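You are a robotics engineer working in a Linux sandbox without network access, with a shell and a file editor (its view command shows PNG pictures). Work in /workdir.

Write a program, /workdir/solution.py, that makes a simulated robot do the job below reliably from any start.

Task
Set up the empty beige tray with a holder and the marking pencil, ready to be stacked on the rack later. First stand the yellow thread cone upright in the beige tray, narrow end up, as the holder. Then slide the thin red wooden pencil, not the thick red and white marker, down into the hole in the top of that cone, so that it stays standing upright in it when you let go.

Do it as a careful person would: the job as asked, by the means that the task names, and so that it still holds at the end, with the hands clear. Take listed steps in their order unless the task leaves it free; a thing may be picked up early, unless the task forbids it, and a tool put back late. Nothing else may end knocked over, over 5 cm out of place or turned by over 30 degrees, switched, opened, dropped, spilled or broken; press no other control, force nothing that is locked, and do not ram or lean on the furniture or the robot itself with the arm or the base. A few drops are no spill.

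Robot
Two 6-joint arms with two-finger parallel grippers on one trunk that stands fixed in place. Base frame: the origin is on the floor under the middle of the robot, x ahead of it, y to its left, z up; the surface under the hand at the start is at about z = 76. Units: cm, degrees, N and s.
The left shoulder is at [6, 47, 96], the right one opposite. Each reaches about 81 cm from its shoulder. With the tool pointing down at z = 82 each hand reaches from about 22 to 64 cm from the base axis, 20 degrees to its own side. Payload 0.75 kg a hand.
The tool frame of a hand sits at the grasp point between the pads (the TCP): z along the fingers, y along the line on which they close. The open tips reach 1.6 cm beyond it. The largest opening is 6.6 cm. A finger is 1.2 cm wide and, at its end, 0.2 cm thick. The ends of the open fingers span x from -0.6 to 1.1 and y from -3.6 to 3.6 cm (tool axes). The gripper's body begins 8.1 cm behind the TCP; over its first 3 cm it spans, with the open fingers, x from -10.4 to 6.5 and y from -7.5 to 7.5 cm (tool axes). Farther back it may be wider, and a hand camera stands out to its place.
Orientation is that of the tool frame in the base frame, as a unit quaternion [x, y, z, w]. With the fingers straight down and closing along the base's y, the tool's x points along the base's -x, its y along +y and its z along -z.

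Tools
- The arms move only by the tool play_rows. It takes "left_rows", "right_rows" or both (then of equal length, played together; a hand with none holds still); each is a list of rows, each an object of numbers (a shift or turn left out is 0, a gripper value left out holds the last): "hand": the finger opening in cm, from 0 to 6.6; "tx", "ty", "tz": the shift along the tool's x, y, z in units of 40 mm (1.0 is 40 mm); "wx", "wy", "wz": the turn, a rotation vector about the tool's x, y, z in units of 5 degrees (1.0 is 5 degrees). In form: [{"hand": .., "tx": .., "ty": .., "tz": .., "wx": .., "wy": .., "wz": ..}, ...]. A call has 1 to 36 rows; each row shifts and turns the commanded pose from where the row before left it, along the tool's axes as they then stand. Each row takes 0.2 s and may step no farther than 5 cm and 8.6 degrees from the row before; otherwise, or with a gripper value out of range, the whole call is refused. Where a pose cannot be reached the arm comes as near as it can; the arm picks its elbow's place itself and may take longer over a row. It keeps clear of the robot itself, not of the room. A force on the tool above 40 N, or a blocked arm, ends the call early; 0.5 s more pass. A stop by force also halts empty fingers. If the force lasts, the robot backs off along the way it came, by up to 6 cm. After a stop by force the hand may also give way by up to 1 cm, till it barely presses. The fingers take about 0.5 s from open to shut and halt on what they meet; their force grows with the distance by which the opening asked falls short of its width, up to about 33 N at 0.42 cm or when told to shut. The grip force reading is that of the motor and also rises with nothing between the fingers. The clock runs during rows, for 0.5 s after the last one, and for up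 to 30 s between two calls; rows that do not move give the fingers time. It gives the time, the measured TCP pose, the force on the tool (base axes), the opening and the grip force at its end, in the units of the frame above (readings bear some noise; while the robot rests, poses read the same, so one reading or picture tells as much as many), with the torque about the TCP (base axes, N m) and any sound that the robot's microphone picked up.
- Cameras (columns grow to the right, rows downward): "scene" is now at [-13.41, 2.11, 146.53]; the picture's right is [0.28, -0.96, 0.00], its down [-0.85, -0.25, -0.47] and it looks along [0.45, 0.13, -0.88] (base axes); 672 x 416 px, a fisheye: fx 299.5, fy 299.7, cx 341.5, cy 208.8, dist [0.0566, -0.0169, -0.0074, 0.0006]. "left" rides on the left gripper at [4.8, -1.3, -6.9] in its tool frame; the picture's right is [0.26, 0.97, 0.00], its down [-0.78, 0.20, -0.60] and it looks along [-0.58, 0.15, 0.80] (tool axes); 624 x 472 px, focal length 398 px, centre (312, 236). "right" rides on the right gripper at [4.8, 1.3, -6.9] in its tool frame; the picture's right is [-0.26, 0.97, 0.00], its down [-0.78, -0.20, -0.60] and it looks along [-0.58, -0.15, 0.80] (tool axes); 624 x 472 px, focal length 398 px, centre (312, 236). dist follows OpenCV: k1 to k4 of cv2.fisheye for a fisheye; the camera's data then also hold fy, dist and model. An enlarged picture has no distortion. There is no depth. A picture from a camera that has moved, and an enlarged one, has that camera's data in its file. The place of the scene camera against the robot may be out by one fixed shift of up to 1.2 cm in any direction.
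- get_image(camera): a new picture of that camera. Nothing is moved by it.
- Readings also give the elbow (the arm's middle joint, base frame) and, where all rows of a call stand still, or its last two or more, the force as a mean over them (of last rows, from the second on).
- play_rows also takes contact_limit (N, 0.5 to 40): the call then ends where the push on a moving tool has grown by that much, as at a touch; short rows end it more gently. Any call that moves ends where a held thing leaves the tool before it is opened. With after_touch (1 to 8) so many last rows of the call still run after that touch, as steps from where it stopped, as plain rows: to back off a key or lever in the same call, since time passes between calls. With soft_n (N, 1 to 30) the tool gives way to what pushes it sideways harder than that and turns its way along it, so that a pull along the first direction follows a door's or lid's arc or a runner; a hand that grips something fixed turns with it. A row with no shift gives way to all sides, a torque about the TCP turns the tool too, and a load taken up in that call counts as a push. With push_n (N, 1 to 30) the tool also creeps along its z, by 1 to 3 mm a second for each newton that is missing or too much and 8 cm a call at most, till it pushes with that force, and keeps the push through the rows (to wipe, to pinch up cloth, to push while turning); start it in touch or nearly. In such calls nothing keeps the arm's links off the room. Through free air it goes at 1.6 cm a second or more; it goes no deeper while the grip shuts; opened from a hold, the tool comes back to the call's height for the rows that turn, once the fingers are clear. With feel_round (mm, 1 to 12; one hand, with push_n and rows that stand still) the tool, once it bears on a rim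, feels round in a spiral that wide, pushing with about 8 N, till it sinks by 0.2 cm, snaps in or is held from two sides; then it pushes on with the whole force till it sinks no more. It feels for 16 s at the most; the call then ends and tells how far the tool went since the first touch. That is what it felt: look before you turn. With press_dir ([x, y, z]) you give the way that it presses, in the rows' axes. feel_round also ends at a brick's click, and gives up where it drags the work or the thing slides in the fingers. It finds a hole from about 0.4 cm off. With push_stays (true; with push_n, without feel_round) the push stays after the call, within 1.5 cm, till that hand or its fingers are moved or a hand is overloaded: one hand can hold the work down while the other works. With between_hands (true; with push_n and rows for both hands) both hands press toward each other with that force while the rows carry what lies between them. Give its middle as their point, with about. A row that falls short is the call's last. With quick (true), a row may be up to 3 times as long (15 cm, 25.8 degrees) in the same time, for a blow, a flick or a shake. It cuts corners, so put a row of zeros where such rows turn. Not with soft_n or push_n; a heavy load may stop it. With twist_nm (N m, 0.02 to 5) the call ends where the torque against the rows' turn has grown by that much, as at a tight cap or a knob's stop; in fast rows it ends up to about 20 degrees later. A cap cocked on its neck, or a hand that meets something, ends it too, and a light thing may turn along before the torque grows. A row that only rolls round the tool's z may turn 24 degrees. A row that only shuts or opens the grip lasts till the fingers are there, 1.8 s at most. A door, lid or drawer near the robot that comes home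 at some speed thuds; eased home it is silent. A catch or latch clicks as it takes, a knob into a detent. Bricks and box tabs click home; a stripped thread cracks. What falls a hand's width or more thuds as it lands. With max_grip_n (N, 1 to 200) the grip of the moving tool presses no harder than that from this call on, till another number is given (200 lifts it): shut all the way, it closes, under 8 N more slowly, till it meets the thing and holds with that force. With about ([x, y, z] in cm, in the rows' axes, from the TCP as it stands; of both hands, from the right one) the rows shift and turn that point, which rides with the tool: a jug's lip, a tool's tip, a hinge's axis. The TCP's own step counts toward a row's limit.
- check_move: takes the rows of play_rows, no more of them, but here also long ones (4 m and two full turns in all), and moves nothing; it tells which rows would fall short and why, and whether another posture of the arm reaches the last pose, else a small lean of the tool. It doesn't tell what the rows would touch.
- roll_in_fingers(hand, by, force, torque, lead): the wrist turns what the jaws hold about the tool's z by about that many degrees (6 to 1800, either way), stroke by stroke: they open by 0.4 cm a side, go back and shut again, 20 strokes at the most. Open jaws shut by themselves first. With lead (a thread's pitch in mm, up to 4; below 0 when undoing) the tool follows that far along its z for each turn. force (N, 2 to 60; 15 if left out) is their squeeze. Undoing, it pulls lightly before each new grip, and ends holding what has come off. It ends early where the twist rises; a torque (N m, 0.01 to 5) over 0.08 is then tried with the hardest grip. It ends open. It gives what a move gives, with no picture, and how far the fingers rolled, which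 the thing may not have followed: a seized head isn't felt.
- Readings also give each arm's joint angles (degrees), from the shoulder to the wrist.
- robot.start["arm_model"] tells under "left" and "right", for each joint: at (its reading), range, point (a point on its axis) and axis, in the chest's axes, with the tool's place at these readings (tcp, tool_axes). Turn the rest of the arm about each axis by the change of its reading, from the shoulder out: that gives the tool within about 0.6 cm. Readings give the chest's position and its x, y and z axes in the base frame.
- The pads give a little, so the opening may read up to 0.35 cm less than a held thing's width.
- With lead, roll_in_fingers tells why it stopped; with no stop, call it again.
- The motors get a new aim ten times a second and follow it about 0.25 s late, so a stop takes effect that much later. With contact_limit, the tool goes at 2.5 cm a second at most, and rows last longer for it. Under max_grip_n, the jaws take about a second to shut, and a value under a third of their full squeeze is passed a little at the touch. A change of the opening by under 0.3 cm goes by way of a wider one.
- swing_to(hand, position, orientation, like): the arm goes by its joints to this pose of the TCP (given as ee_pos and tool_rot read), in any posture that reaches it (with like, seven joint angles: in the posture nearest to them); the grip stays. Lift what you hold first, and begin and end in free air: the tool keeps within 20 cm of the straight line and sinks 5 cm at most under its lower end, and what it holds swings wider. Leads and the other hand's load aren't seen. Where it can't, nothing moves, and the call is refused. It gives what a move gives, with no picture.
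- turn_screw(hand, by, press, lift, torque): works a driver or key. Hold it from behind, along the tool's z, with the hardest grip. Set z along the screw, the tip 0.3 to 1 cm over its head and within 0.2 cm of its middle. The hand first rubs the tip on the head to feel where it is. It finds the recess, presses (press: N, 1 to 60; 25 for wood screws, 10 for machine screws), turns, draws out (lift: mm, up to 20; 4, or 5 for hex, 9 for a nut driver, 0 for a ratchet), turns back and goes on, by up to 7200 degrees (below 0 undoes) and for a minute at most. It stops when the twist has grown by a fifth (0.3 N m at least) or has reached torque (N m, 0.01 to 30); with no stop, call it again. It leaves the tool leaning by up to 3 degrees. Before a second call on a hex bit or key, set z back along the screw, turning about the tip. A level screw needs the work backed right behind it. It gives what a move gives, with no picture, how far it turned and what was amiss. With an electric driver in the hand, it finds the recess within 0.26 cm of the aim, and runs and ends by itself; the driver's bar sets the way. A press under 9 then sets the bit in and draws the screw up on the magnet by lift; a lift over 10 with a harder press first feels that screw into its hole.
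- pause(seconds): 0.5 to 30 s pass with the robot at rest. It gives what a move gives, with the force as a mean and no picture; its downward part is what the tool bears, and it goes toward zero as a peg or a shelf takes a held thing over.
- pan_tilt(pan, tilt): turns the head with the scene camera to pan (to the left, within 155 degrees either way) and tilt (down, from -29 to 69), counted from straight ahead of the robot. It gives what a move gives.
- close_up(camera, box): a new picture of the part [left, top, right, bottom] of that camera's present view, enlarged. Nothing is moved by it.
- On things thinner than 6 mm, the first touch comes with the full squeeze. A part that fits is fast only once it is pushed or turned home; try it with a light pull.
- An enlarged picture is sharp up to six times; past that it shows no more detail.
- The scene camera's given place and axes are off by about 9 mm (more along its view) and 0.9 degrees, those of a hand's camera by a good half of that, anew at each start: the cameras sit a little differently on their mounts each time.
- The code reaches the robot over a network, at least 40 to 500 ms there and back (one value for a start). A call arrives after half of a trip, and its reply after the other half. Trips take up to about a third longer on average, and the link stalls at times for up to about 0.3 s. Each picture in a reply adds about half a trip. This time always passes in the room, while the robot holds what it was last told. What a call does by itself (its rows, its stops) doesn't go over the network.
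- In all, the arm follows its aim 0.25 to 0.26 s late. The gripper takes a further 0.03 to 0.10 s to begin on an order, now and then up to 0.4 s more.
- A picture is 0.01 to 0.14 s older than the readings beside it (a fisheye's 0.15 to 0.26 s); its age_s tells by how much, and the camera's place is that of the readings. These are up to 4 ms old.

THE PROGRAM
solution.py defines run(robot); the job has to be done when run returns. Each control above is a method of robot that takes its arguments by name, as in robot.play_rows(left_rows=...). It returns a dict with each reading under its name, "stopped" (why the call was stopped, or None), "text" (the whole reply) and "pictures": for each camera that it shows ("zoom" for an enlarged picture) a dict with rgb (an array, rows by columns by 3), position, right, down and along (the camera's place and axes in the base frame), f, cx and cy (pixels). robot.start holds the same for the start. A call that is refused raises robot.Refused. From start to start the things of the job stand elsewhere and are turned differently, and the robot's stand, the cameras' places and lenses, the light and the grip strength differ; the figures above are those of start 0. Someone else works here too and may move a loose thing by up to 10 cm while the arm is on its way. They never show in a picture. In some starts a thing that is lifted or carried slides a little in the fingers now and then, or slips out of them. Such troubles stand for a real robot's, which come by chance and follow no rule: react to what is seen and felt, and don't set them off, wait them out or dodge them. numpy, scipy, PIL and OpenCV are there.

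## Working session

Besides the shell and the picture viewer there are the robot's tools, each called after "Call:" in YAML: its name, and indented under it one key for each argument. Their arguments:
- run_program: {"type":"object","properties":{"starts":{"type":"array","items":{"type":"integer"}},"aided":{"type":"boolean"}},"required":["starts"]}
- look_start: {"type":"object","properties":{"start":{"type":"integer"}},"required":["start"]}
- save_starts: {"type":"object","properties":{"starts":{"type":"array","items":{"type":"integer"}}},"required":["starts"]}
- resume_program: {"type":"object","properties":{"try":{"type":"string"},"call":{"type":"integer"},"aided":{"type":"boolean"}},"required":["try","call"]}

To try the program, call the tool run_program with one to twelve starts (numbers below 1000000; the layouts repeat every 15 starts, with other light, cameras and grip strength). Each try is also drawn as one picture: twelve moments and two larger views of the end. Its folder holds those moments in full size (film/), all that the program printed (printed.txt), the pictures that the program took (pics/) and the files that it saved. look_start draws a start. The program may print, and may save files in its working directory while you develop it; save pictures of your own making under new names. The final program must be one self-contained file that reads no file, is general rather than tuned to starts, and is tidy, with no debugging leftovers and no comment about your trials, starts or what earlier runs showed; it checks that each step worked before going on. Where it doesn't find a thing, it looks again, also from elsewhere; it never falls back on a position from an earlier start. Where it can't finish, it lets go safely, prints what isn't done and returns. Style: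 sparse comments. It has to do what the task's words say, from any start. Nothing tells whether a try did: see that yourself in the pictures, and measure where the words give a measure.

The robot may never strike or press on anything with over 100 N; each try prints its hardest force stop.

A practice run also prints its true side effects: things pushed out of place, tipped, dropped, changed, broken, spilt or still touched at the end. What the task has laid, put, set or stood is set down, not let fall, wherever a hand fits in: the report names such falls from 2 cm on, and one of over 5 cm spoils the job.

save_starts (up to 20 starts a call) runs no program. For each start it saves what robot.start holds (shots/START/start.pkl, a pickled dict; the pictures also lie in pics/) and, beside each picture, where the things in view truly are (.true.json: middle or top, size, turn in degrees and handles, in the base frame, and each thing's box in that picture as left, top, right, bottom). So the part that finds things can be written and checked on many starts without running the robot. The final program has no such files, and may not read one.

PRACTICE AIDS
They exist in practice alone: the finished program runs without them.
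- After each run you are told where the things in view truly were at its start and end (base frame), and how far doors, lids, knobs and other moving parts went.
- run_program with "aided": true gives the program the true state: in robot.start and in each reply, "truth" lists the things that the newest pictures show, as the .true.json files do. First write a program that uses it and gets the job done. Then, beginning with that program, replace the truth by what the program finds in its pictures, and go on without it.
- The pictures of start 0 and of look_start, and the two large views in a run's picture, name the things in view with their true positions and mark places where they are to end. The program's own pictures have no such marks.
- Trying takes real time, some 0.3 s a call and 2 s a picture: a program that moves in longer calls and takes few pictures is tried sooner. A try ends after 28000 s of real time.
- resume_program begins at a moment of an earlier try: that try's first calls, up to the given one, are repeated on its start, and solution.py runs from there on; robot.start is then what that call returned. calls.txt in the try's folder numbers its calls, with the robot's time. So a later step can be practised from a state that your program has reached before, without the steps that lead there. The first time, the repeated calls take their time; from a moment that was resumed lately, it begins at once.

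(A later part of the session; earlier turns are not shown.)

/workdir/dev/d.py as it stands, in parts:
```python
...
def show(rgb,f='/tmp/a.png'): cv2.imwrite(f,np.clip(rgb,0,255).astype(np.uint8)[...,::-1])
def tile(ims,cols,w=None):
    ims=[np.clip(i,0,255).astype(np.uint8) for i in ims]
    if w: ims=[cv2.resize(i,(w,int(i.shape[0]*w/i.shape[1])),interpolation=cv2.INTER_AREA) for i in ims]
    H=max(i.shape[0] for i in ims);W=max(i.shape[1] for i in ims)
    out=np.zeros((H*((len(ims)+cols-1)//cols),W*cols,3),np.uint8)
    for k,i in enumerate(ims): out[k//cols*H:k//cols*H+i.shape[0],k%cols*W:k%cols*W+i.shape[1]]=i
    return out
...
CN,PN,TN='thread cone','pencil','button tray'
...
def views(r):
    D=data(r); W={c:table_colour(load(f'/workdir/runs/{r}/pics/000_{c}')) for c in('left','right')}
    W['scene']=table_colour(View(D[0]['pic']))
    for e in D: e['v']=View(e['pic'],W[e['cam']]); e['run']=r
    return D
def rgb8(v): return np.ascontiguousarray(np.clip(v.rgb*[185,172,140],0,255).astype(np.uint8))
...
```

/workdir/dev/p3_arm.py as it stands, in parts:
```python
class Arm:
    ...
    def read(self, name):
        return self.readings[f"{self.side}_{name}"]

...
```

View /tmp/a.png

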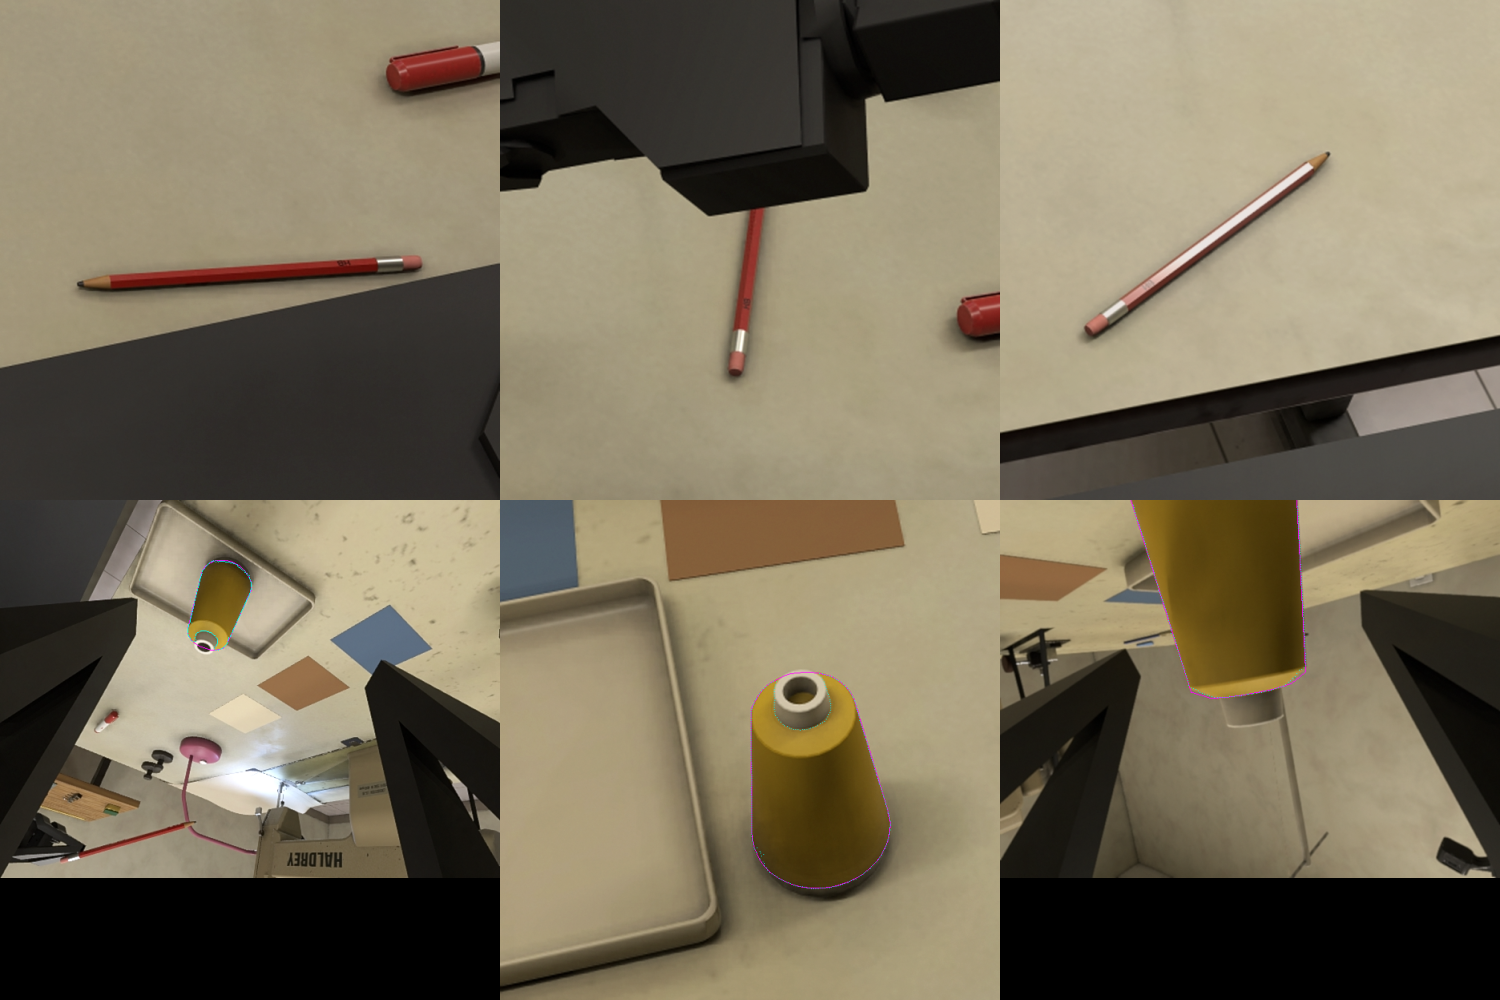

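```bash
cd /workdir; ls; ls dev runs; cat dev/p1_geom.py; cat dev/p3_arm.py
```

```text
dev
pics
py
runs
shots
solution.py
start0
dev:
d.py
e2.py
e3.py
e4.py
e5.py
e6.py
ej.py
lib0.py
mont.py
p1_geom.py
p2_see.py
p3_arm.py

runs:
002_start0
003_start0
004_start0
005_start0
006_start1
006_start10
006_start12
006_start14
006_start2
006_start3
006_start4
006_start5
006_start7
006_start8
"""Stands the yellow thread cone in the beige tray, then slides the red pencil into its hole."""
from dataclasses import dataclass
from functools import cached_property
from itertools import product

import cv2
import numpy as np
from scipy import ndimage, optimize
from scipy.spatial.transform import Rotation

TABLE = 76.0
UP = np.array([0.0, 0.0, 1.0])


def unit(v):
    v = np.asarray(v, float)
    return v / np.maximum(np.linalg.norm(v, axis=-1, keepdims=True), 1e-12)


def norm(v):
    return float(np.linalg.norm(v))


def flat(v):
    return np.array([v[0], v[1], 0.0])


def at_height(v, z):
    return np.array([v[0], v[1], z])


def heading(degrees):
    return np.array([np.cos(np.radians(degrees)), np.sin(np.radians(degrees)), 0.0])


def azimuth(v):
    return float(np.degrees(np.arctan2(v[1], v[0])))


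def wrap(degrees):
    return (degrees + 180.0) % 360.0 - 180.0


def angle(a, b):
    return float(np.degrees(np.arccos(np.clip(unit(a) @ unit(b), -1, 1))))


def turn(vector):
    return Rotation.from_rotvec(vector, degrees=True).as_matrix()


def turn_vector(R):
    return Rotation.from_matrix(R).as_rotvec(degrees=True)


def turn_onto(a, b):
    return turn(unit(np.cross(a, b)) * angle(a, b))


def euler(order, angles):
    return Rotation.from_euler(order, angles, degrees=True).as_matrix()


def frame(z, x):
    z = unit(z)
    x = unit(x - z * (x @ z))
    return np.column_stack([x, np.cross(z, x), z])


class View:
    """A picture with its camera."""

    def __init__(self, picture, table_colour=1.0):
        self.rgb = (picture["rgb"] / table_colour).astype(np.float32)
        self.p = np.array(picture["position"], float)
        axes = np.column_stack([picture["right"], picture["down"], picture["along"]])
        self.R = Rotation.from_matrix(axes).as_matrix()
        self.f = np.array([picture["f"], picture.get("fy", picture["f"])], float)
        self.c = np.array([picture["cx"], picture["cy"]], float)
        self.fisheye = picture["dist"] if picture.get("model") == "fisheye" else None
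        self.size = np.array(self.rgb.shape[1::-1])

    @cached_property
    def tint(self):
        """Per pixel: redness, yellowness and brightness, all relative to the table."""
        c = cv2.GaussianBlur(self.rgb, (0, 0), 0.8)
        log = np.log(c + 0.03)
        return np.dstack([log[..., 0] - log[..., 1], log[..., 1] - log[..., 2], c.max(-1)])

    def project(self, points):
        q = (np.asarray(points, float) - self.p) @ self.R
        if self.fisheye is None:
            return q[..., :2] / np.maximum(q[..., 2:], 0.1) * self.f + self.c
        r = np.maximum(np.linalg.norm(q[..., :2], axis=-1, keepdims=True), 1e-9)
        t = np.arctan2(r, q[..., 2:])
        t = t * (1 + sum(k * t ** (2 * i + 2) for i, k in enumerate(self.fisheye)))
        return q[..., :2] / r * t * self.f + self.c

    def ray(self, pixels):
        m = (np.asarray(pixels, float) - self.c) / self.f
        return unit(np.concatenate([m, np.ones(m.shape[:-1] + (1,))], -1) @ self.R.T)

    def hit(self, pixels, z):
        d = self.ray(pixels)
        return self.p + d * (z - self.p[2]) / np.minimum(d[..., 2:], -1e-3)

    def scale(self, point):
        """Pixels per cm at a point."""
        return self.f[0] / max((point - self.p) @ self.R[:, 2], 1.0)

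    def shows(self, pixels, margin=0):
        return np.all((pixels >= margin) & (pixels <= self.size - 1 - margin), axis=-1)

    def sample(self, pixels, image=None):
        pixels = np.asarray(pixels, np.float32)
        grid = pixels if pixels.ndim == 3 else pixels.reshape(1, -1, 2)
        out = cv2.remap(self.rgb if image is None else image, grid, None, cv2.INTER_LINEAR,
                        borderMode=cv2.BORDER_REPLICATE)
        return out if pixels.ndim == 3 else out[0]

    def tint_at(self, points):
        """The tint at places in the room; black where the picture does not show them."""
        pixels = self.project(points)
        return self.sample(pixels, self.tint) * self.shows(pixels)[..., None]


class Arm:
    """One arm: its kinematics, and moves given as poses in the base frame."""

    def __init__(self, robot, readings, side):
        self.robot, self.readings, self.side = robot, readings, side
        model = robot.start["arm_model"][side]
        point = np.array(model["point"])
        self.shoulder = point[1] + robot.start["chest position"]
        self.upper, self.fore = norm(point[3] - point[1]), norm(point[5] - point[3])
        self.hand = norm(model["tcp"] - point[5])
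        self.bend = angle(point[3] - point[1], UP) * np.sign(point[3][0] - point[1][0]) - model["at"][1]
        self.limits = np.delete(model["range"], 2, axis=0)
        self.sign = 1.0 if side == "right" else -1.0

    def read(self, name):
        return self.readings[f"{self.side}_{name}"]

    @property
    def p(self):
        return np.array(self.read("ee_pos"), float)

    @property
    def R(self):
        return Rotation.from_quat(self.read("tool_rot")).as_matrix()

    @property
    def width(self):
        return self.read("grip_width")

    def bearing(self, p):
        return azimuth(p - self.shoulder)

    def posed(self, p, pitch, lean=0.0, roll=0.0):
        """Tool axes at p: pitch from straight up in the arm's plane, lean out of it, roll."""
        return euler("Z", self.bearing(p)) @ euler("YXZ", [pitch, lean, roll])

    def angles(self, p, R):
        a = Rotation.from_matrix(euler("Z", -self.bearing(p)) @ R).as_euler("YXZ", degrees=True)
        return np.array([a[0] % 360, a[1], a[2]])

    def joints(self, p, R, spare=0.7):
        """Joint angles for a pose, or None where it is out of reach."""
        w = p - self.hand * R[:, 2] - self.shoulder
        r, d = norm(w[:2]), norm(w)
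        if d > self.upper + self.fore - spare or d < 15 or r < 9:
            return None
        upper = np.arctan2(r, w[2]) - np.arccos((self.upper**2 + d**2 - self.fore**2) / (2 * self.upper * d))
        fore = np.degrees(np.arctan2(r - self.upper * np.sin(upper), w[2] - self.upper * np.cos(upper))) % 360
        M = euler("ZY", [azimuth(w), fore]).T @ R
        twist = (azimuth(M[:, 2]) + 90) % 180 - 90 if norm(M[:2, 2]) > 0.02 else 0.0
        M = euler("Z", -twist) @ M
        pitch = np.degrees(np.arctan2(M[0, 2], M[2, 2]))
        roll = azimuth((euler("Y", -pitch) @ M)[:, 0])
        lift = np.degrees(upper) - self.bend
        q = np.array([azimuth(w), lift, fore - lift, twist, pitch, roll])
        if np.any(q < self.limits[:, 0] + 1) or np.any(q > self.limits[:, 1] - 1):
            return None
        return q * [self.sign, 1, 1, self.sign, 1, self.sign]

    def call(self, reply):
        self.readings.update({k: v for k, v in reply.items() if k != "pictures"})
        return reply["stopped"]

    def play(self, rows, **options):
        for i in range(0, len(rows), 36):
            stopped = self.call(self.robot.play_rows(**{f"{self.side}_rows": rows[i:i + 36]}, **options))
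            if stopped:
                return stopped
        return None

    def path(self, p, R, speed=3.0, spin=7.0):
        """Poses along a straight line that keep the wrist within its range."""
        p0, a0, a1 = self.p, self.angles(self.p, self.R), self.angles(p, R)
        swing = norm(a1 - a0) + abs(self.bearing(p) - self.bearing(p0))
        n = max(1, int(np.ceil(1.35 * max(norm(p - p0) / speed, swing / spin))))
        while True:
            t = np.linspace(0, 1, n + 1)
            t = 0.3 * t + 0.7 * t * t * (3 - 2 * t)
            poses = [(p0 + s * (p - p0), self.posed(p0 + s * (p - p0), *(a0 + s * (a1 - a0)))) for s in t]
            if all(norm(turn_vector(a[1].T @ b[1])) < 8.3 for a, b in zip(poses, poses[1:])):
                return poses
            n += 2

    def move(self, p, R=None, opening=None, speed=3.0, spin=7.0, **options):
        """Goes to a pose; gives the reason where the move was stopped."""
        poses = self.path(np.asarray(p, float), self.R if R is None else R, speed, spin)
        rows = []
        for (p0, R0), (p1, R1) in zip(poses, poses[1:]):
            values = [*(R0.T @ (p1 - p0) / 4), *(turn_vector(R0.T @ R1) / 5)]
            rows.append(dict(zip(("tx", "ty", "tz", "wx", "wy", "wz"), map(float, values))))
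        if opening is not None:
            rows[0]["hand"] = float(opening)
        return self.play(rows, **options)

    def settle(self, p, R=None, within=0.15, tries=4):
        """Takes up what the soft joints leave of a move."""
        R = self.R if R is None else R
        for _ in range(tries):
            if norm(p - self.p) < within and norm(turn_vector(R.T @ self.R)) < 0.8:
                break
            stopped = self.move(p, R)
            if stopped:
                return stopped
        return None

    def reach(self, p, R=None, within=0.3, **options):
        R = self.R if R is None else R
        return self.move(p, R, **options) or self.settle(p, R, within)

    def grip(self, opening, **options):
        return self.play([{"hand": float(opening)}, {}, {}], **options)
```

```bash
cd /workdir; cat dev/p2_see.py; cat dev/d.py; cat py
```

```text
CONE_HEIGHT = 11.6
CONE_PROFILE = [(1.2, 3.1), (10.0, 2.2), (10.4, 1.2)]
PENCIL_LENGTH = 17.2
TRAY_HALF = np.array([10.0, 7.0])
TRAY_FLOOR = 0.4


@dataclass
class Rod:
    """The cone or the pencil: the end that belongs down, and the way to its other end."""
    foot: np.ndarray
    axis: np.ndarray

    def at(self, height):
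        return self.foot + np.multiply.outer(height, self.axis)

    @property
    def tilt(self):
        return angle(self.axis, UP)


@dataclass
class Tray:
    centre: np.ndarray
    yaw: float

    def local(self, points):
        return ((points - self.centre) @ euler("Z", self.yaw))[..., :2]

    def inside(self, points):
        """How far points lie within the rim, seen from above."""
        return np.min(TRAY_HALF - np.abs(self.local(points)), axis=-1)


def table_grid(x_range, y_range, step, z):
    xs, ys = np.arange(*x_range, step), np.arange(*y_range, step)
    return np.stack(np.meshgrid(xs, ys, [z], indexing="ij"), -1)[:, :, 0]


def table_colour(view):
    pixels = view.project(table_grid((36, 56), (-50, 45), 1.0, TABLE).reshape(-1, 3))
    colours = view.sample(pixels[view.shows(pixels)])
    total = colours.sum(1)
    return np.median(colours[total > 0.7 * np.percentile(total, 75)], axis=0)


def yellow_outlines(view):
    """Edge points of the yellow patches in a picture, the largest patch first."""
    red, yellow, bright = np.moveaxis(view.tint, -1, 0)
    mask = (yellow > 0.55) & (red > -0.1) & (red < 0.36) & (bright > 0.1)
    mask = cv2.morphologyEx(mask.astype(np.uint8), cv2.MORPH_OPEN, np.ones((3, 3), np.uint8))
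    smooth = cv2.GaussianBlur(mask.astype(np.float32), (0, 0), 2.0)
    slope = np.dstack(np.gradient(smooth)[::-1])
    contours = cv2.findContours(mask, cv2.RETR_EXTERNAL, cv2.CHAIN_APPROX_NONE)[0]
    outlines = []
    for contour in sorted(contours, key=cv2.contourArea, reverse=True)[:4]:
        points = contour[::max(1, len(contour) // 220), 0].astype(float)
        points = points[view.shows(points, 6)]
        if cv2.contourArea(contour) < 150 or len(points) < 30:
            continue
        out = -unit(view.sample(points, slope))
        steps = np.arange(-3.5, 4.6, 0.5)
        across = view.sample(points[:, None] + steps[:, None] * out[:, None])
        change = across[:, :1] - across[:, -1:]
        share = ((across - across[:, -1:]) * change).sum(-1) / ((change**2).sum(-1) + 1e-6)
        edge = steps[0] - 0.25 + 0.5 * np.clip(share, 0, 1).sum(1)
        weight = np.where(across[:, -1].max(-1) > 0.3, 1.0, 0.3)
        outlines.append((points + edge[:, None] * out, weight, cv2.contourArea(contour)))
    return outlines


def cone_hull(view, cone):
    t = np.linspace(0, 2 * np.pi, 48, endpoint=False)
    ring = np.column_stack([np.cos(t), np.sin(t)]) @ frame(cone.axis, view.p - cone.foot)[:, :2].T
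    pixels = view.project(np.vstack([cone.at(h) + r * ring for h, r in CONE_PROFILE]))
    return pixels[cv2.convexHull(pixels.astype(np.float32), returnPoints=False)[:, 0]]


def fit_cone(view, outline, guess, place_slack, tilt_slack):
    """The cone whose outline fits the edge points best, and the share of them that it explains."""
    points, weight, _ = outline
    axes = frame(guess.axis, view.p - guess.foot)

    def cone(x):
        axis = unit(axes @ [x[3], x[4], 1.0])
        return Rod(guess.at(6.0) + x[:3] - 6.0 * axis, axis)

    def outside(x):
        hull = cone_hull(view, cone(x))
        normal = unit((np.roll(hull, -1, 0) - hull) @ [[0, -1], [1, 0]])
        return (points @ normal.T - (hull * normal).sum(1)).max(1)

    x = np.zeros(5)
    stiffness = 3.0 / np.array([*place_slack, *np.radians([tilt_slack] * 2)])
    fine = max(0.8, 0.03 * view.scale(guess.at(6.0)))
    for tolerance in (30 * fine, 5 * fine, fine):
        def misfit(x):
            e = outside(x) / tolerance
            return np.r_[weight * np.sign(e) * np.sqrt(np.log1p(e * e)), x * stiffness * fine / tolerance]
        x = optimize.least_squares(misfit, x, x_scale=[1, 1, 1, 0.2, 0.2], max_nfev=25, ftol=1e-4).x
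    return cone(x), float(np.average(np.abs(outside(x)) < 1.5 * fine, weights=weight))


def cone_cover(view, cone):
    """The share of the cone's outline, as far as no hand hides it, that is yellow."""
    mask = np.zeros(view.rgb.shape[:2], np.uint8)
    cv2.fillConvexPoly(mask, np.clip(cone_hull(view, cone), -5000, 5000).astype(np.int32), 1)
    _, yellow, bright = view.tint[mask > 0].T
    return np.sum(yellow > 0.55) / max(1, np.sum((yellow > 0.55) | (bright > 0.4)))


def track_cone(view, guess, tilt_slack=4.0):
    """The cone near where it is expected, or None."""
    for outline in yellow_outlines(view)[:1]:
        cone, share = fit_cone(view, outline, guess, [4.0] * 3, tilt_slack)
        if share > 0.5 and cone_cover(view, cone) > 0.7:
            return cone
    return None


def find_cone(view):
    """The cone standing, leaning or lying anywhere on the table, or None."""
    for outline in yellow_outlines(view):
        middle = outline[0].mean(0)
        place = view.hit(middle, TABLE + 5.6)
        if not (10 < place[0] < 80 and abs(place[1]) < 75 and outline[2] > 10 * view.scale(place)**2):
            continue
        fits = [fit_cone(view, outline, Rod(at_height(place, TABLE), UP), [4, 4, 0.5], 3.0)]
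        if fits[0][1] < 0.8:
            place = view.hit(middle, TABLE + 3.0)
            fits += [fit_cone(view, outline, Rod(place - 5.6 * heading(yaw), heading(yaw)), [4, 4, 0.5], 25.0)
                     for yaw in range(0, 360, 45)]
        cone, share = max(fits, key=lambda fit: fit[1])
        if share > 0.5 and cone_cover(view, cone) > 0.7:
            ray = cone.at(5.6) - view.p
            height = TABLE + 0.2 + max(5.6 * cone.axis[2] + 2.9 * norm(cone.axis[:2]), 2.7)
            return Rod(view.p + ray * (height - view.p[2]) / ray[2] - 5.6 * cone.axis, cone.axis)
    return None


def turned_grids(centre, half, step, yaws):
    """Square grids on a level plane; the first index runs along the yaw."""
    s = np.arange(-half, half, step)
    for yaw in yaws:
        yield yaw, centre + s[:, None, None] * heading(yaw) + s[None, :, None] * heading(yaw + 90)


def either_side(image, reach, axis):
    return np.roll(image, reach, axis), np.roll(image, -reach, axis)


def find_tray(view, centre, half, yaws=range(0, 180, 3)):
    """The rectangle of the tray's shaded walls, and how clearly it shows."""
    step = 0.25
    best = (None, 0.0)
    for yaw, grid in turned_grids(at_height(centre, TABLE + 1.0), half, step, yaws):
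        red, yellow, bright = np.moveaxis(view.tint_at(grid), -1, 0)
        beige = (np.abs(red) < 0.15) & (np.abs(yellow) < 0.25) & (bright > 0.2)
        level = cv2.GaussianBlur(np.log(bright + 0.05), (0, 0), 1.2)
        sides = []
        for axis in (0, 1):
            shade = np.minimum(*either_side(level, 6, axis)) - level
            shade = np.clip(shade / 0.12, -0.3, 1) * np.logical_and(*either_side(beige, 6, axis)) * beige
            shade = ndimage.uniform_filter1d(shade, int((2 * TRAY_HALF[1 - axis] - 2) / step), 1 - axis)
            sides += either_side(ndimage.uniform_filter1d(shade, 3, axis), round((TRAY_HALF[axis] - 0.2) / step), axis)
        score = sum(np.sqrt(np.maximum(side, 0) + 0.05) for side in sides)**2 / 16 - 0.05
        score *= cv2.blur(beige.astype(np.float32), (40, 60)) > 0.3
        i = np.unravel_index(score.argmax(), score.shape)
        if score[i] > best[1]:
            best = (Tray(at_height(grid[i], TABLE), yaw), float(score[i]))
    return best


def find_lamp(view):
    red, yellow, bright = np.moveaxis(view.tint, -1, 0)
    pink = ((red > 0.35) & (yellow < -0.3) & (bright > 0.3)).astype(np.uint8)
    pink = cv2.morphologyEx(pink, cv2.MORPH_CLOSE, np.ones((7, 7), np.uint8))
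    depth = cv2.distanceTransform(pink, cv2.DIST_L2, 5)
    place = view.hit(np.argwhere(depth > 0.7 * depth.max() - 1e-6).mean(0)[::-1], TABLE + 2.0)
    return at_height(place, TABLE) if depth.max() > 1.5 * view.scale(place) else None


def paint(tint):
    """How much a tint is the pencil's red rather than the lamp's pink or a dark corner."""
    red, yellow, bright = np.moveaxis(tint, -1, 0)
    return (red - 2.0 * np.clip(-yellow - 0.33, 0, 0.15)) * np.clip((bright - 0.08) / 0.1, 0, 1)


def red_strokes(view, centre, half, count=4):
    """The most likely places of a thin red line of the pencil's length lying on the table."""
    step, found = 0.25, []
    for yaw, grid in turned_grids(at_height(centre, TABLE + 0.5), half, step, range(0, 180, 3)):
        tint = view.tint_at(grid)
        red = paint(tint)
        ridge = np.clip((red - np.maximum(*either_side(red, 3, 1))) / 0.2, 0, 1)
        ridge *= np.minimum(*either_side(tint[..., 2], 4, 1)) > 0.3
        score = ndimage.uniform_filter1d(ridge, int(13 / step), 0)
        score -= 0.5 * np.maximum(*either_side(score, int(16 / step), 0))
        for _ in range(2):
            i, j = np.unravel_index(score.argmax(), score.shape)
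            found.append((score[i, j], grid[i, j], heading(yaw)))
            score[max(0, i - 60):i + 60, max(0, j - 12):j + 12] = 0
    strokes = []
    for score, middle, axis in sorted(found, key=lambda f: -f[0]):
        if score > 0.15 and all(norm(middle - other.at(8.6)) > 5 for other in strokes):
            strokes.append(Rod(middle - 8.6 * axis, axis))
    return strokes[:count]


def trace_pencil(view, guess, slack, span=(1.5, 14.8)):
    """The plane through the camera that holds the pencil: its normal, and how clear the line is."""
    heights = np.linspace(*span, 60)
    heights = heights[view.shows(view.project(guess.at(heights)), 2)]
    if len(heights) < 12:
        return None, 0.0
    heights = np.linspace(heights[0], heights[-1], 60)
    side = unit(np.cross(guess.axis, guess.foot - view.p))
    step = 0.05
    offsets = step * np.arange(-round((slack + 1) / step), round((slack + 1) / step) + 1)
    strip = guess.at(heights)[:, None] + offsets[:, None] * side
    red = paint(view.tint_at(strip))
    core = ndimage.uniform_filter1d(red, 11, 1)
    ground = np.maximum(*either_side(ndimage.uniform_filter1d(red, 3, 1), 14, 1))
    ridge = np.clip((core - ground) / 0.25, 0, 1)
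    ends = np.arange(20, len(offsets) - 20, 2)
    t, rows = np.linspace(0, 1, 60), np.arange(60)
    lines = np.rint(ends[:, None, None] * (1 - t) + ends[None, :, None] * t).astype(int)
    scores = (ridge[rows, lines] + 0.2 * (core - ground)[rows, lines]).mean(-1)
    line = lines[np.unravel_index(scores.argmax(), scores.shape)]
    good = ridge[rows, line] > 0.4
    if good.sum() < 12:
        return None, 0.0
    window = line[good, None] + np.arange(-13, 14)
    excess = red[rows[good, None], window] - ground[rows, line][good, None]
    mass = np.clip(excess / excess.max(1, keepdims=True) * 4 - 1, 0, 1)
    middle = (mass * offsets[window]).sum(1) / mass.sum(1)
    weight = np.ones(len(middle))
    for _ in range(6):
        fit = np.polyfit(heights[good], middle, 1, w=weight)
        weight = 1 / np.hypot(1, (np.polyval(fit, heights[good]) - middle) / 0.04)
    a, b = (guess.at(h) + np.polyval(fit, h) * side - view.p for h in span)
    return unit(np.cross(a, b)), float(ridge[rows, line].mean())


def pencil_ends(view, guess, slack, hidden_below=-99.0):
    """Slides the pattern of point, paint, ferrule and eraser along a line: shift and match."""
    step = 0.05
    heights = np.arange(-slack - 2, PENCIL_LENGTH + slack + 2, step)
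    side = unit(np.cross(guess.axis, guess.foot - view.p))
    tint = view.tint_at(guess.at(heights)[:, None] + np.arange(-8, 9)[:, None] * 0.1 * side)
    red = paint(tint)
    ridge = red[:, 5:12].max(1) - np.minimum(red[:, :2].mean(1), red[:, -2:].mean(1)).clip(0)
    wood = np.clip((tint[:, 7:10, 1].mean(1) - 0.05) / 0.15, 0, 1) * (ridge > 0.08)
    seen = ((tint[:, 6:11, 2].mean(1) > 0.3) | (ridge > 0.4)) & (heights > hidden_below)
    painted = (np.clip((ridge - 0.1) / 0.2, 0, 1) * (1 - wood) * 2 - 1) * seen
    shifts = np.arange(-slack, slack + step, step)
    h = heights - shifts[:, None]
    pattern = ((h > 1.5) & (h < 14.7)) | ((h > 16.1) & (h < PENCIL_LENGTH))
    match = (pattern @ painted + ((h > 0.4) & (h < 1.5)) @ (wood * seen)) * step
    return float(np.median(shifts[match > match.max() - 0.03])), float(match.max())


def onto_plane(rod, view, normal, free):
    """Shifts each end of a rod along `free` into a plane through the camera."""
    a, b = (p - free * ((p - view.p) @ normal) / (free @ normal) for p in (rod.foot, rod.at(PENCIL_LENGTH)))
    return Rod((a + b) / 2 - unit(b - a) * PENCIL_LENGTH / 2, unit(b - a))


def lying_pencil(view, guess, slack, either_way=True):
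    """The pencil lying near a guess, and how much of its pattern is seen (cm)."""
    for reach in (slack, 0.4):
        normal, _ = trace_pencil(view, guess, reach)
        if normal is None:
            return None, 0.0
        guess = onto_plane(guess, view, normal, unit(np.cross(guess.axis, UP)))
    options = [guess, Rod(guess.at(PENCIL_LENGTH), -guess.axis)][:1 + either_way]
    fits = [(rod, *pencil_ends(view, rod, slack + 1.5)) for rod in options]
    rod, shift, match = max(fits, key=lambda fit: fit[2])
    return Rod(rod.at(shift), rod.axis), match
import sys,json,pickle,glob,os,time
for _p in ['p1_geom','p2_see','p3_arm']:
    if os.path.exists(f'/workdir/dev/{_p}.py'): exec(compile(open(f'/workdir/dev/{_p}.py').read(),_p,'exec'))
np.set_printoptions(precision=2,suppress=True,linewidth=200)
def load(f):
    f=f[:-4] if f.endswith('.png') else f
    d=json.load(open(f+'.json')); d['rgb']=cv2.imread(f+'.png')[...,::-1].copy(); return View(d)
def show(rgb,f='/tmp/a.png'): cv2.imwrite(f,np.clip(rgb,0,255).astype(np.uint8)[...,::-1])
def tile(ims,cols,w=None):
    ims=[np.clip(i,0,255).astype(np.uint8) for i in ims]
    if w: ims=[cv2.resize(i,(w,int(i.shape[0]*w/i.shape[1])),interpolation=cv2.INTER_AREA) for i in ims]
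    H=max(i.shape[0] for i in ims);W=max(i.shape[1] for i in ims)
    out=np.zeros((H*((len(ims)+cols-1)//cols),W*cols,3),np.uint8)
    for k,i in enumerate(ims): out[k//cols*H:k//cols*H+i.shape[0],k%cols*W:k%cols*W+i.shape[1]]=i
    return out
def dots(im,uv,col=(0,255,255),r=1):
    for u in np.reshape(uv,(-1,2)):
        if abs(u).max()<5000: cv2.circle(im,(int(round(u[0])),int(round(u[1]))),r,col,-1)
CN,PN,TN='thread cone','pencil','button tray'
def data(run): return pickle.load(open(f'/workdir/runs/{run}/data.pkl','rb'))
R6=[f'006_start{s}' for s in (1,2,3,4,5,7,8,10,12,14)]
def white(v):
    g=np.stack(np.meshgrid(np.arange(36,56,1.),np.arange(-50,45,1.),[76.]),-1).reshape(-1,3)
    uv=v.project(g); c=v.sample(uv[v.shows(uv)]); s=c.sum(1)
    return np.median(c[s>0.7*np.percentile(s,75)],0)
def views(r):
    D=data(r); W={c:table_colour(load(f'/workdir/runs/{r}/pics/000_{c}')) for c in('left','right')}
    W['scene']=table_colour(View(D[0]['pic']))
    for e in D: e['v']=View(e['pic'],W[e['cam']]); e['run']=r
    return D
def rgb8(v): return np.ascontiguousarray(np.clip(v.rgb*[185,172,140],0,255).astype(np.uint8))
def tcone(e):
    t=e['T'][CN]; return Rod(np.array(t['centre'])-5.8*UP,UP)
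def tpen(e):
    t=e['T'][PN]; d=heading(t['yaw']); return Rod(np.array(t['centre'])+8.6*d,-d)
#!/bin/bash
cd /workdir; PYTHONPATH=$PYTHONPATH:/workdir/dev exec python3 "$@"
```

```bash
cd /workdir; cat dev/ej.py; cat dev/e6.py; cat dev/mont.py
```

```text
class Job:
    def __init__(s,robot):
        s.robot=robot; s.rd={k:v for k,v in robot.start.items() if k!='pictures'}
        s.L=Arm(robot,s.rd,'left'); s.A=Arm(robot,s.rd,'right'); s.T={}
        s.note(robot.start)
    def note(s,r):
        for t in r.get('truth',[]):
            if t['name']!='thread cone' or t['centre'][0]<52 or t['centre'][1]<22: s.T[t['name']]=t
    def pic(s,c):
        r=s.robot.get_image(camera=c); s.note(r); return View(r['pictures'][c])
    def zoom(s,P,half):
        uv=s.scene.project(P); h=half*s.scene.f[0]/norm(np.array(P)-s.scene.p)
        r=s.robot.close_up(camera='scene',box=[float(uv[0]-h),float(uv[1]-h),float(uv[0]+h),float(uv[1]+h)]); s.note(r)
        return View(r['pictures']['zoom'])
    def rep(s,tag,A=None,names=()):
        A=A or s.A; s.note(s.rd)
        print(tag,'t',s.rd['time_s'],A.p,np.round(A.angles(A.p,A.R),1),'F',A.read('force'),'w',A.width,A.read('grasp_force'),'q',A.read('joint angles'),s.rd['stopped'],[(s.T[n]['centre'],s.T[n]['yaw'],s.T[n]['tilt']) for n in names])
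import pickle,copy
class J(Job):
    data=[]
    def snap(s,tag,c,P=None,half=None):
        v=s.pic(c) if P is None else s.zoom(P,half)
        s.data.append(dict(tag=tag,cam=c,pic=dict(rgb=v.rgb.astype(np.uint8),position=v.p,right=v.R[:,0],down=v.R[:,1],along=v.R[:,2],f=v.f[0],cx=v.c[0],cy=v.c[1]),T=copy.deepcopy(s.T),rd={k:x for k,x in s.rd.items() if k not in('text','truth','arm_model')}))
    def c(s,n): return np.array(s.T[n]['centre'])
    def rep(s,tag,names=()):
        A=s.A; s.note(s.rd)
        print(tag,s.rd['time_s'],A.p,np.round(A.angles(A.p,A.R),1).tolist(),'w',A.width,s.rd['stopped'],[(s.T[n]['centre'],s.T[n]['yaw'],s.T[n]['tilt']) for n in names])
CN,PN,TN='thread cone','pencil','button tray'
def run(robot):
    j=J(robot)
    try: body(j,robot)
    finally:
        pickle.dump(j.data,open('data.pkl','wb')); print('.'*1500)
def body(j,robot):
    A,L=j.A,j.L
    p=np.array([28,47,112.]); L.move(p,L.posed(p,180))
    p=np.array([28,-52,112.]); A.move(p,A.posed(p,180))
    A.call(robot.pan_tilt(pan=-12,tilt=52)); j.scene=j.pic('scene')
    j.snap('survey','scene',[42,-15,76],38); j.snap('park','right'); j.rep('survey',[CN,TN,PN])
    j.snap('cone','scene',j.c(CN),10); j.snap('tray','scene',j.c(TN),16)
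    for k in range(3):
        C=j.c(CN); g=at_height(C,TABLE+8.3); R=A.posed(g,120); g=g-0.3*unit(flat(R[:,2])); s=g-9*R[:,2]+UP
        A.move(at_height(s,102),R); A.reach(s,R); j.snap('stand','right'); j.rep('stand',[CN,TN,PN])
        if norm(j.c(CN)-C)<0.5: break
        A.move(at_height(A.p,102))
    A.reach(g-4*R[:,2],R,speed=1.5); j.snap('mid','right')
    A.reach(g,R,speed=1.5); j.snap('at','right'); j.rep('at',[CN])
    A.grip(0); j.rep('grip',[CN]); g=A.p
    A.reach(g+3.8*UP,speed=1.5); j.snap('held','right'); j.rep('lift',[CN,TN])
    for k in range(3):
        T=j.c(TN); t=at_height(T,g[2]+3.8); R=A.posed(t,120)
        A.reach(t,R,speed=2); j.snap('overtray','scene',T,16); j.rep('carry',[CN,TN])
        if norm(j.c(TN)-T)<0.5: break
    A.reach(t-2.4*UP,R,speed=1)
    A.play([{}]*8,push_n=3,press_dir=list(map(float,-A.R.T@UP))); j.rep('push',[CN])
    A.grip(6.6); A.move(A.p-9*A.R[:,2]+2*UP,speed=2); j.rep('back',[CN])
    A.move(at_height(A.p,106)); p=np.array([28,-52,112.]); A.move(p,A.posed(p,180))
    j.snap('survey2','scene',[42,-15,76],38); j.snap('pencil','scene',j.c(PN),12); j.snap('placed','scene',j.c(TN),16)
    for k in range(3):
        P=j.T[PN]; d=heading(P['yaw']); g=np.array(P['centre'])-d*(8.6-3.0); g[2]=TABLE+1.6
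        R=frame(-UP,d); a=A.angles(g,R); R=A.posed(g,180,0,np.clip(a[2],-172,172))
        A.move(at_height(g,112),R,opening=6.6); A.reach(at_height(g,90)+3*d,R); j.snap('hover','right'); j.rep('hover',[PN])
        if norm(j.c(PN)-P['centre'])<0.5: break
    A.reach(g+3*UP,R,opening=3.0); j.snap('near','right')
    A.reach(g+0.7*UP,R,speed=1); j.rep('low',[PN])
    A.play([{}]*8,push_n=3); j.rep('push')
    A.grip(0); j.rep('grip',[PN])
    A.reach(A.p+4*UP,speed=1.5); j.snap('lifted','right'); j.rep('lift',[PN])
    A.move(at_height(A.p,98))
    p=np.array([33,-22,104.]); A.move(p); A.move(p,A.posed(p,180)); j.rep('roll',[PN])
    A.move(p,A.posed(p,90)); j.snap('upright','right'); j.rep('up',[PN,CN,TN])
    if A.width<0.2: return
    top=j.c(CN)+5.8*UP
    az=-75; lp=top-heading(az)*19+UP*17; LR=frame(euler('ZY',[az,159])[:,2],-heading(az))@euler('Z',-15); print('Lq',L.joints(lp,LR))
    L.reach(lp,LR); j.snap('observe','left')
    t=top+UP*(14.2+3); R=euler('Z',12)@A.posed(t,90); t=t-1.2*R[:,2]
    A.reach(t,R); j.snap('above','left'); j.snap('above','scene',top+3*UP,15); j.rep('above',[PN,CN])
    for tipz in (1.5,0.5,-2.5,-6,-9,-11):
        if A.width<0.2: return
        d=j.c(CN)+UP*(5.8+8.6+tipz)-j.c(PN)
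        A.reach(A.p+d,R,speed=0.7,within=0.15)
        if tipz in(0.5,-6): j.snap('in','left'); j.snap('in','scene',top+3*UP,15)
        else: j.snap('in','left')
        j.rep('in',[PN,CN])
    A.play([{}]*6,push_n=2,press_dir=list(map(float,-A.R.T@UP))); j.rep('push',[PN,CN])
    A.grip(6.6); A.reach(A.p+1.5*UP); A.move(A.p-7*A.R[:,2]+UP,speed=1); j.snap('done','left'); j.snap('done','scene',top,12); j.rep('back',[PN,CN])
import sys
from PIL import Image, ImageDraw
def mont(files,cols,w,out='/tmp/a.png'):
    ims=[Image.open(f).convert('RGB') for f in files]
    ims=[i.resize((w,int(i.height*w/i.width)),Image.LANCZOS) for i in ims]
    rows=[ims[i:i+cols] for i in range(0,len(ims),cols)]
    H=sum(max(i.height for i in r) for r in rows)
    im=Image.new('RGB',(w*cols,H)); y=0;k=0
    for r in rows:
        for j,i in enumerate(r):
            im.paste(i,(j*w,y)); ImageDraw.Draw(im).text((j*w+3,y+2),files[k].split('/')[-1][:-4],fill=(0,255,255)); k+=1
        y+=max(i.height for i in r)
    im.save(out)
if __name__=='__main__': mont(sys.argv[3:],int(sys.argv[1]),int(sys.argv[2]))
```

```bash
cd /workdir; ls runs/006_start3 runs/006_start3/film | head -50; cat runs/006_start3/calls.txt | tail -20; nproc; free -g
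```

```text
runs/006_start3:
calls.txt
data.pkl
film
film.png
pics
printed.txt
solution.py

runs/006_start3/film:
00_0s.png
01_11s.png
02_19s.png
03_29s.png
04_40s.png
05_58s.png
06_63s.png
07_74s.png
08_91s.png
09_102s.png
10_114s.png
11_123s.png
82 104.8 s get_image
83 106.8 s play_rows
84 107.6 s play_rows
85 108.3 s play_rows
86 108.4 s get_image
87 108.5 s close_up
88 110.4 s play_rows
89 111.2 s play_rows
90 111.3 s get_image
91 112.7 s play_rows
92 113.5 s play_rows
93 113.6 s get_image
94 115.4 s play_rows
95 117.8 s play_rows
96 118.5 s play_rows
97 119.3 s play_rows
98 120.1 s play_rows
99 122.6 s play_rows
100 122.7 s get_image
101 122.8 s close_up
2
               total        used        free      shared  buff/cache   available
Mem:               3           0           3           0           0           3
Swap:              0           0           0
```

```bash
cd /workdir; cat > /tmp/t.py <<'E'
exec(open('/workdir/dev/d.py').read())
D=views('006_start3')
ims=[]
for e in D:
    im=rgb8(e['v']); cv2.putText(im,e['tag']+' '+e['cam'],(5,30),0,1,(0,255,255),2); ims.append(cv2.resize(im,(336,300)))
show(tile(ims,6))
print(D[0]['T'].keys()); print(D[0]['T'][PN], D[0]['T'][CN])
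E
./py /tmp/t.py
```

```text
dict_keys(['thread cone', 'button tray', 'pencil', 'marker pen'])
{'name': 'pencil', 'centre': [52.0, -20.4, 76.4], 'size': [17.2, 0.8, 0.8], 'yaw': -155.0, 'tilt': 0, 'foot_top_z': [76.0, 76.8]} {'name': 'thread cone', 'centre': [42.1, -3.7, 81.8], 'size': [6.2, 6.2, 11.6], 'yaw': 64.0, 'tilt': 0, 'foot_top_z': [76.0, 87.6]}
```

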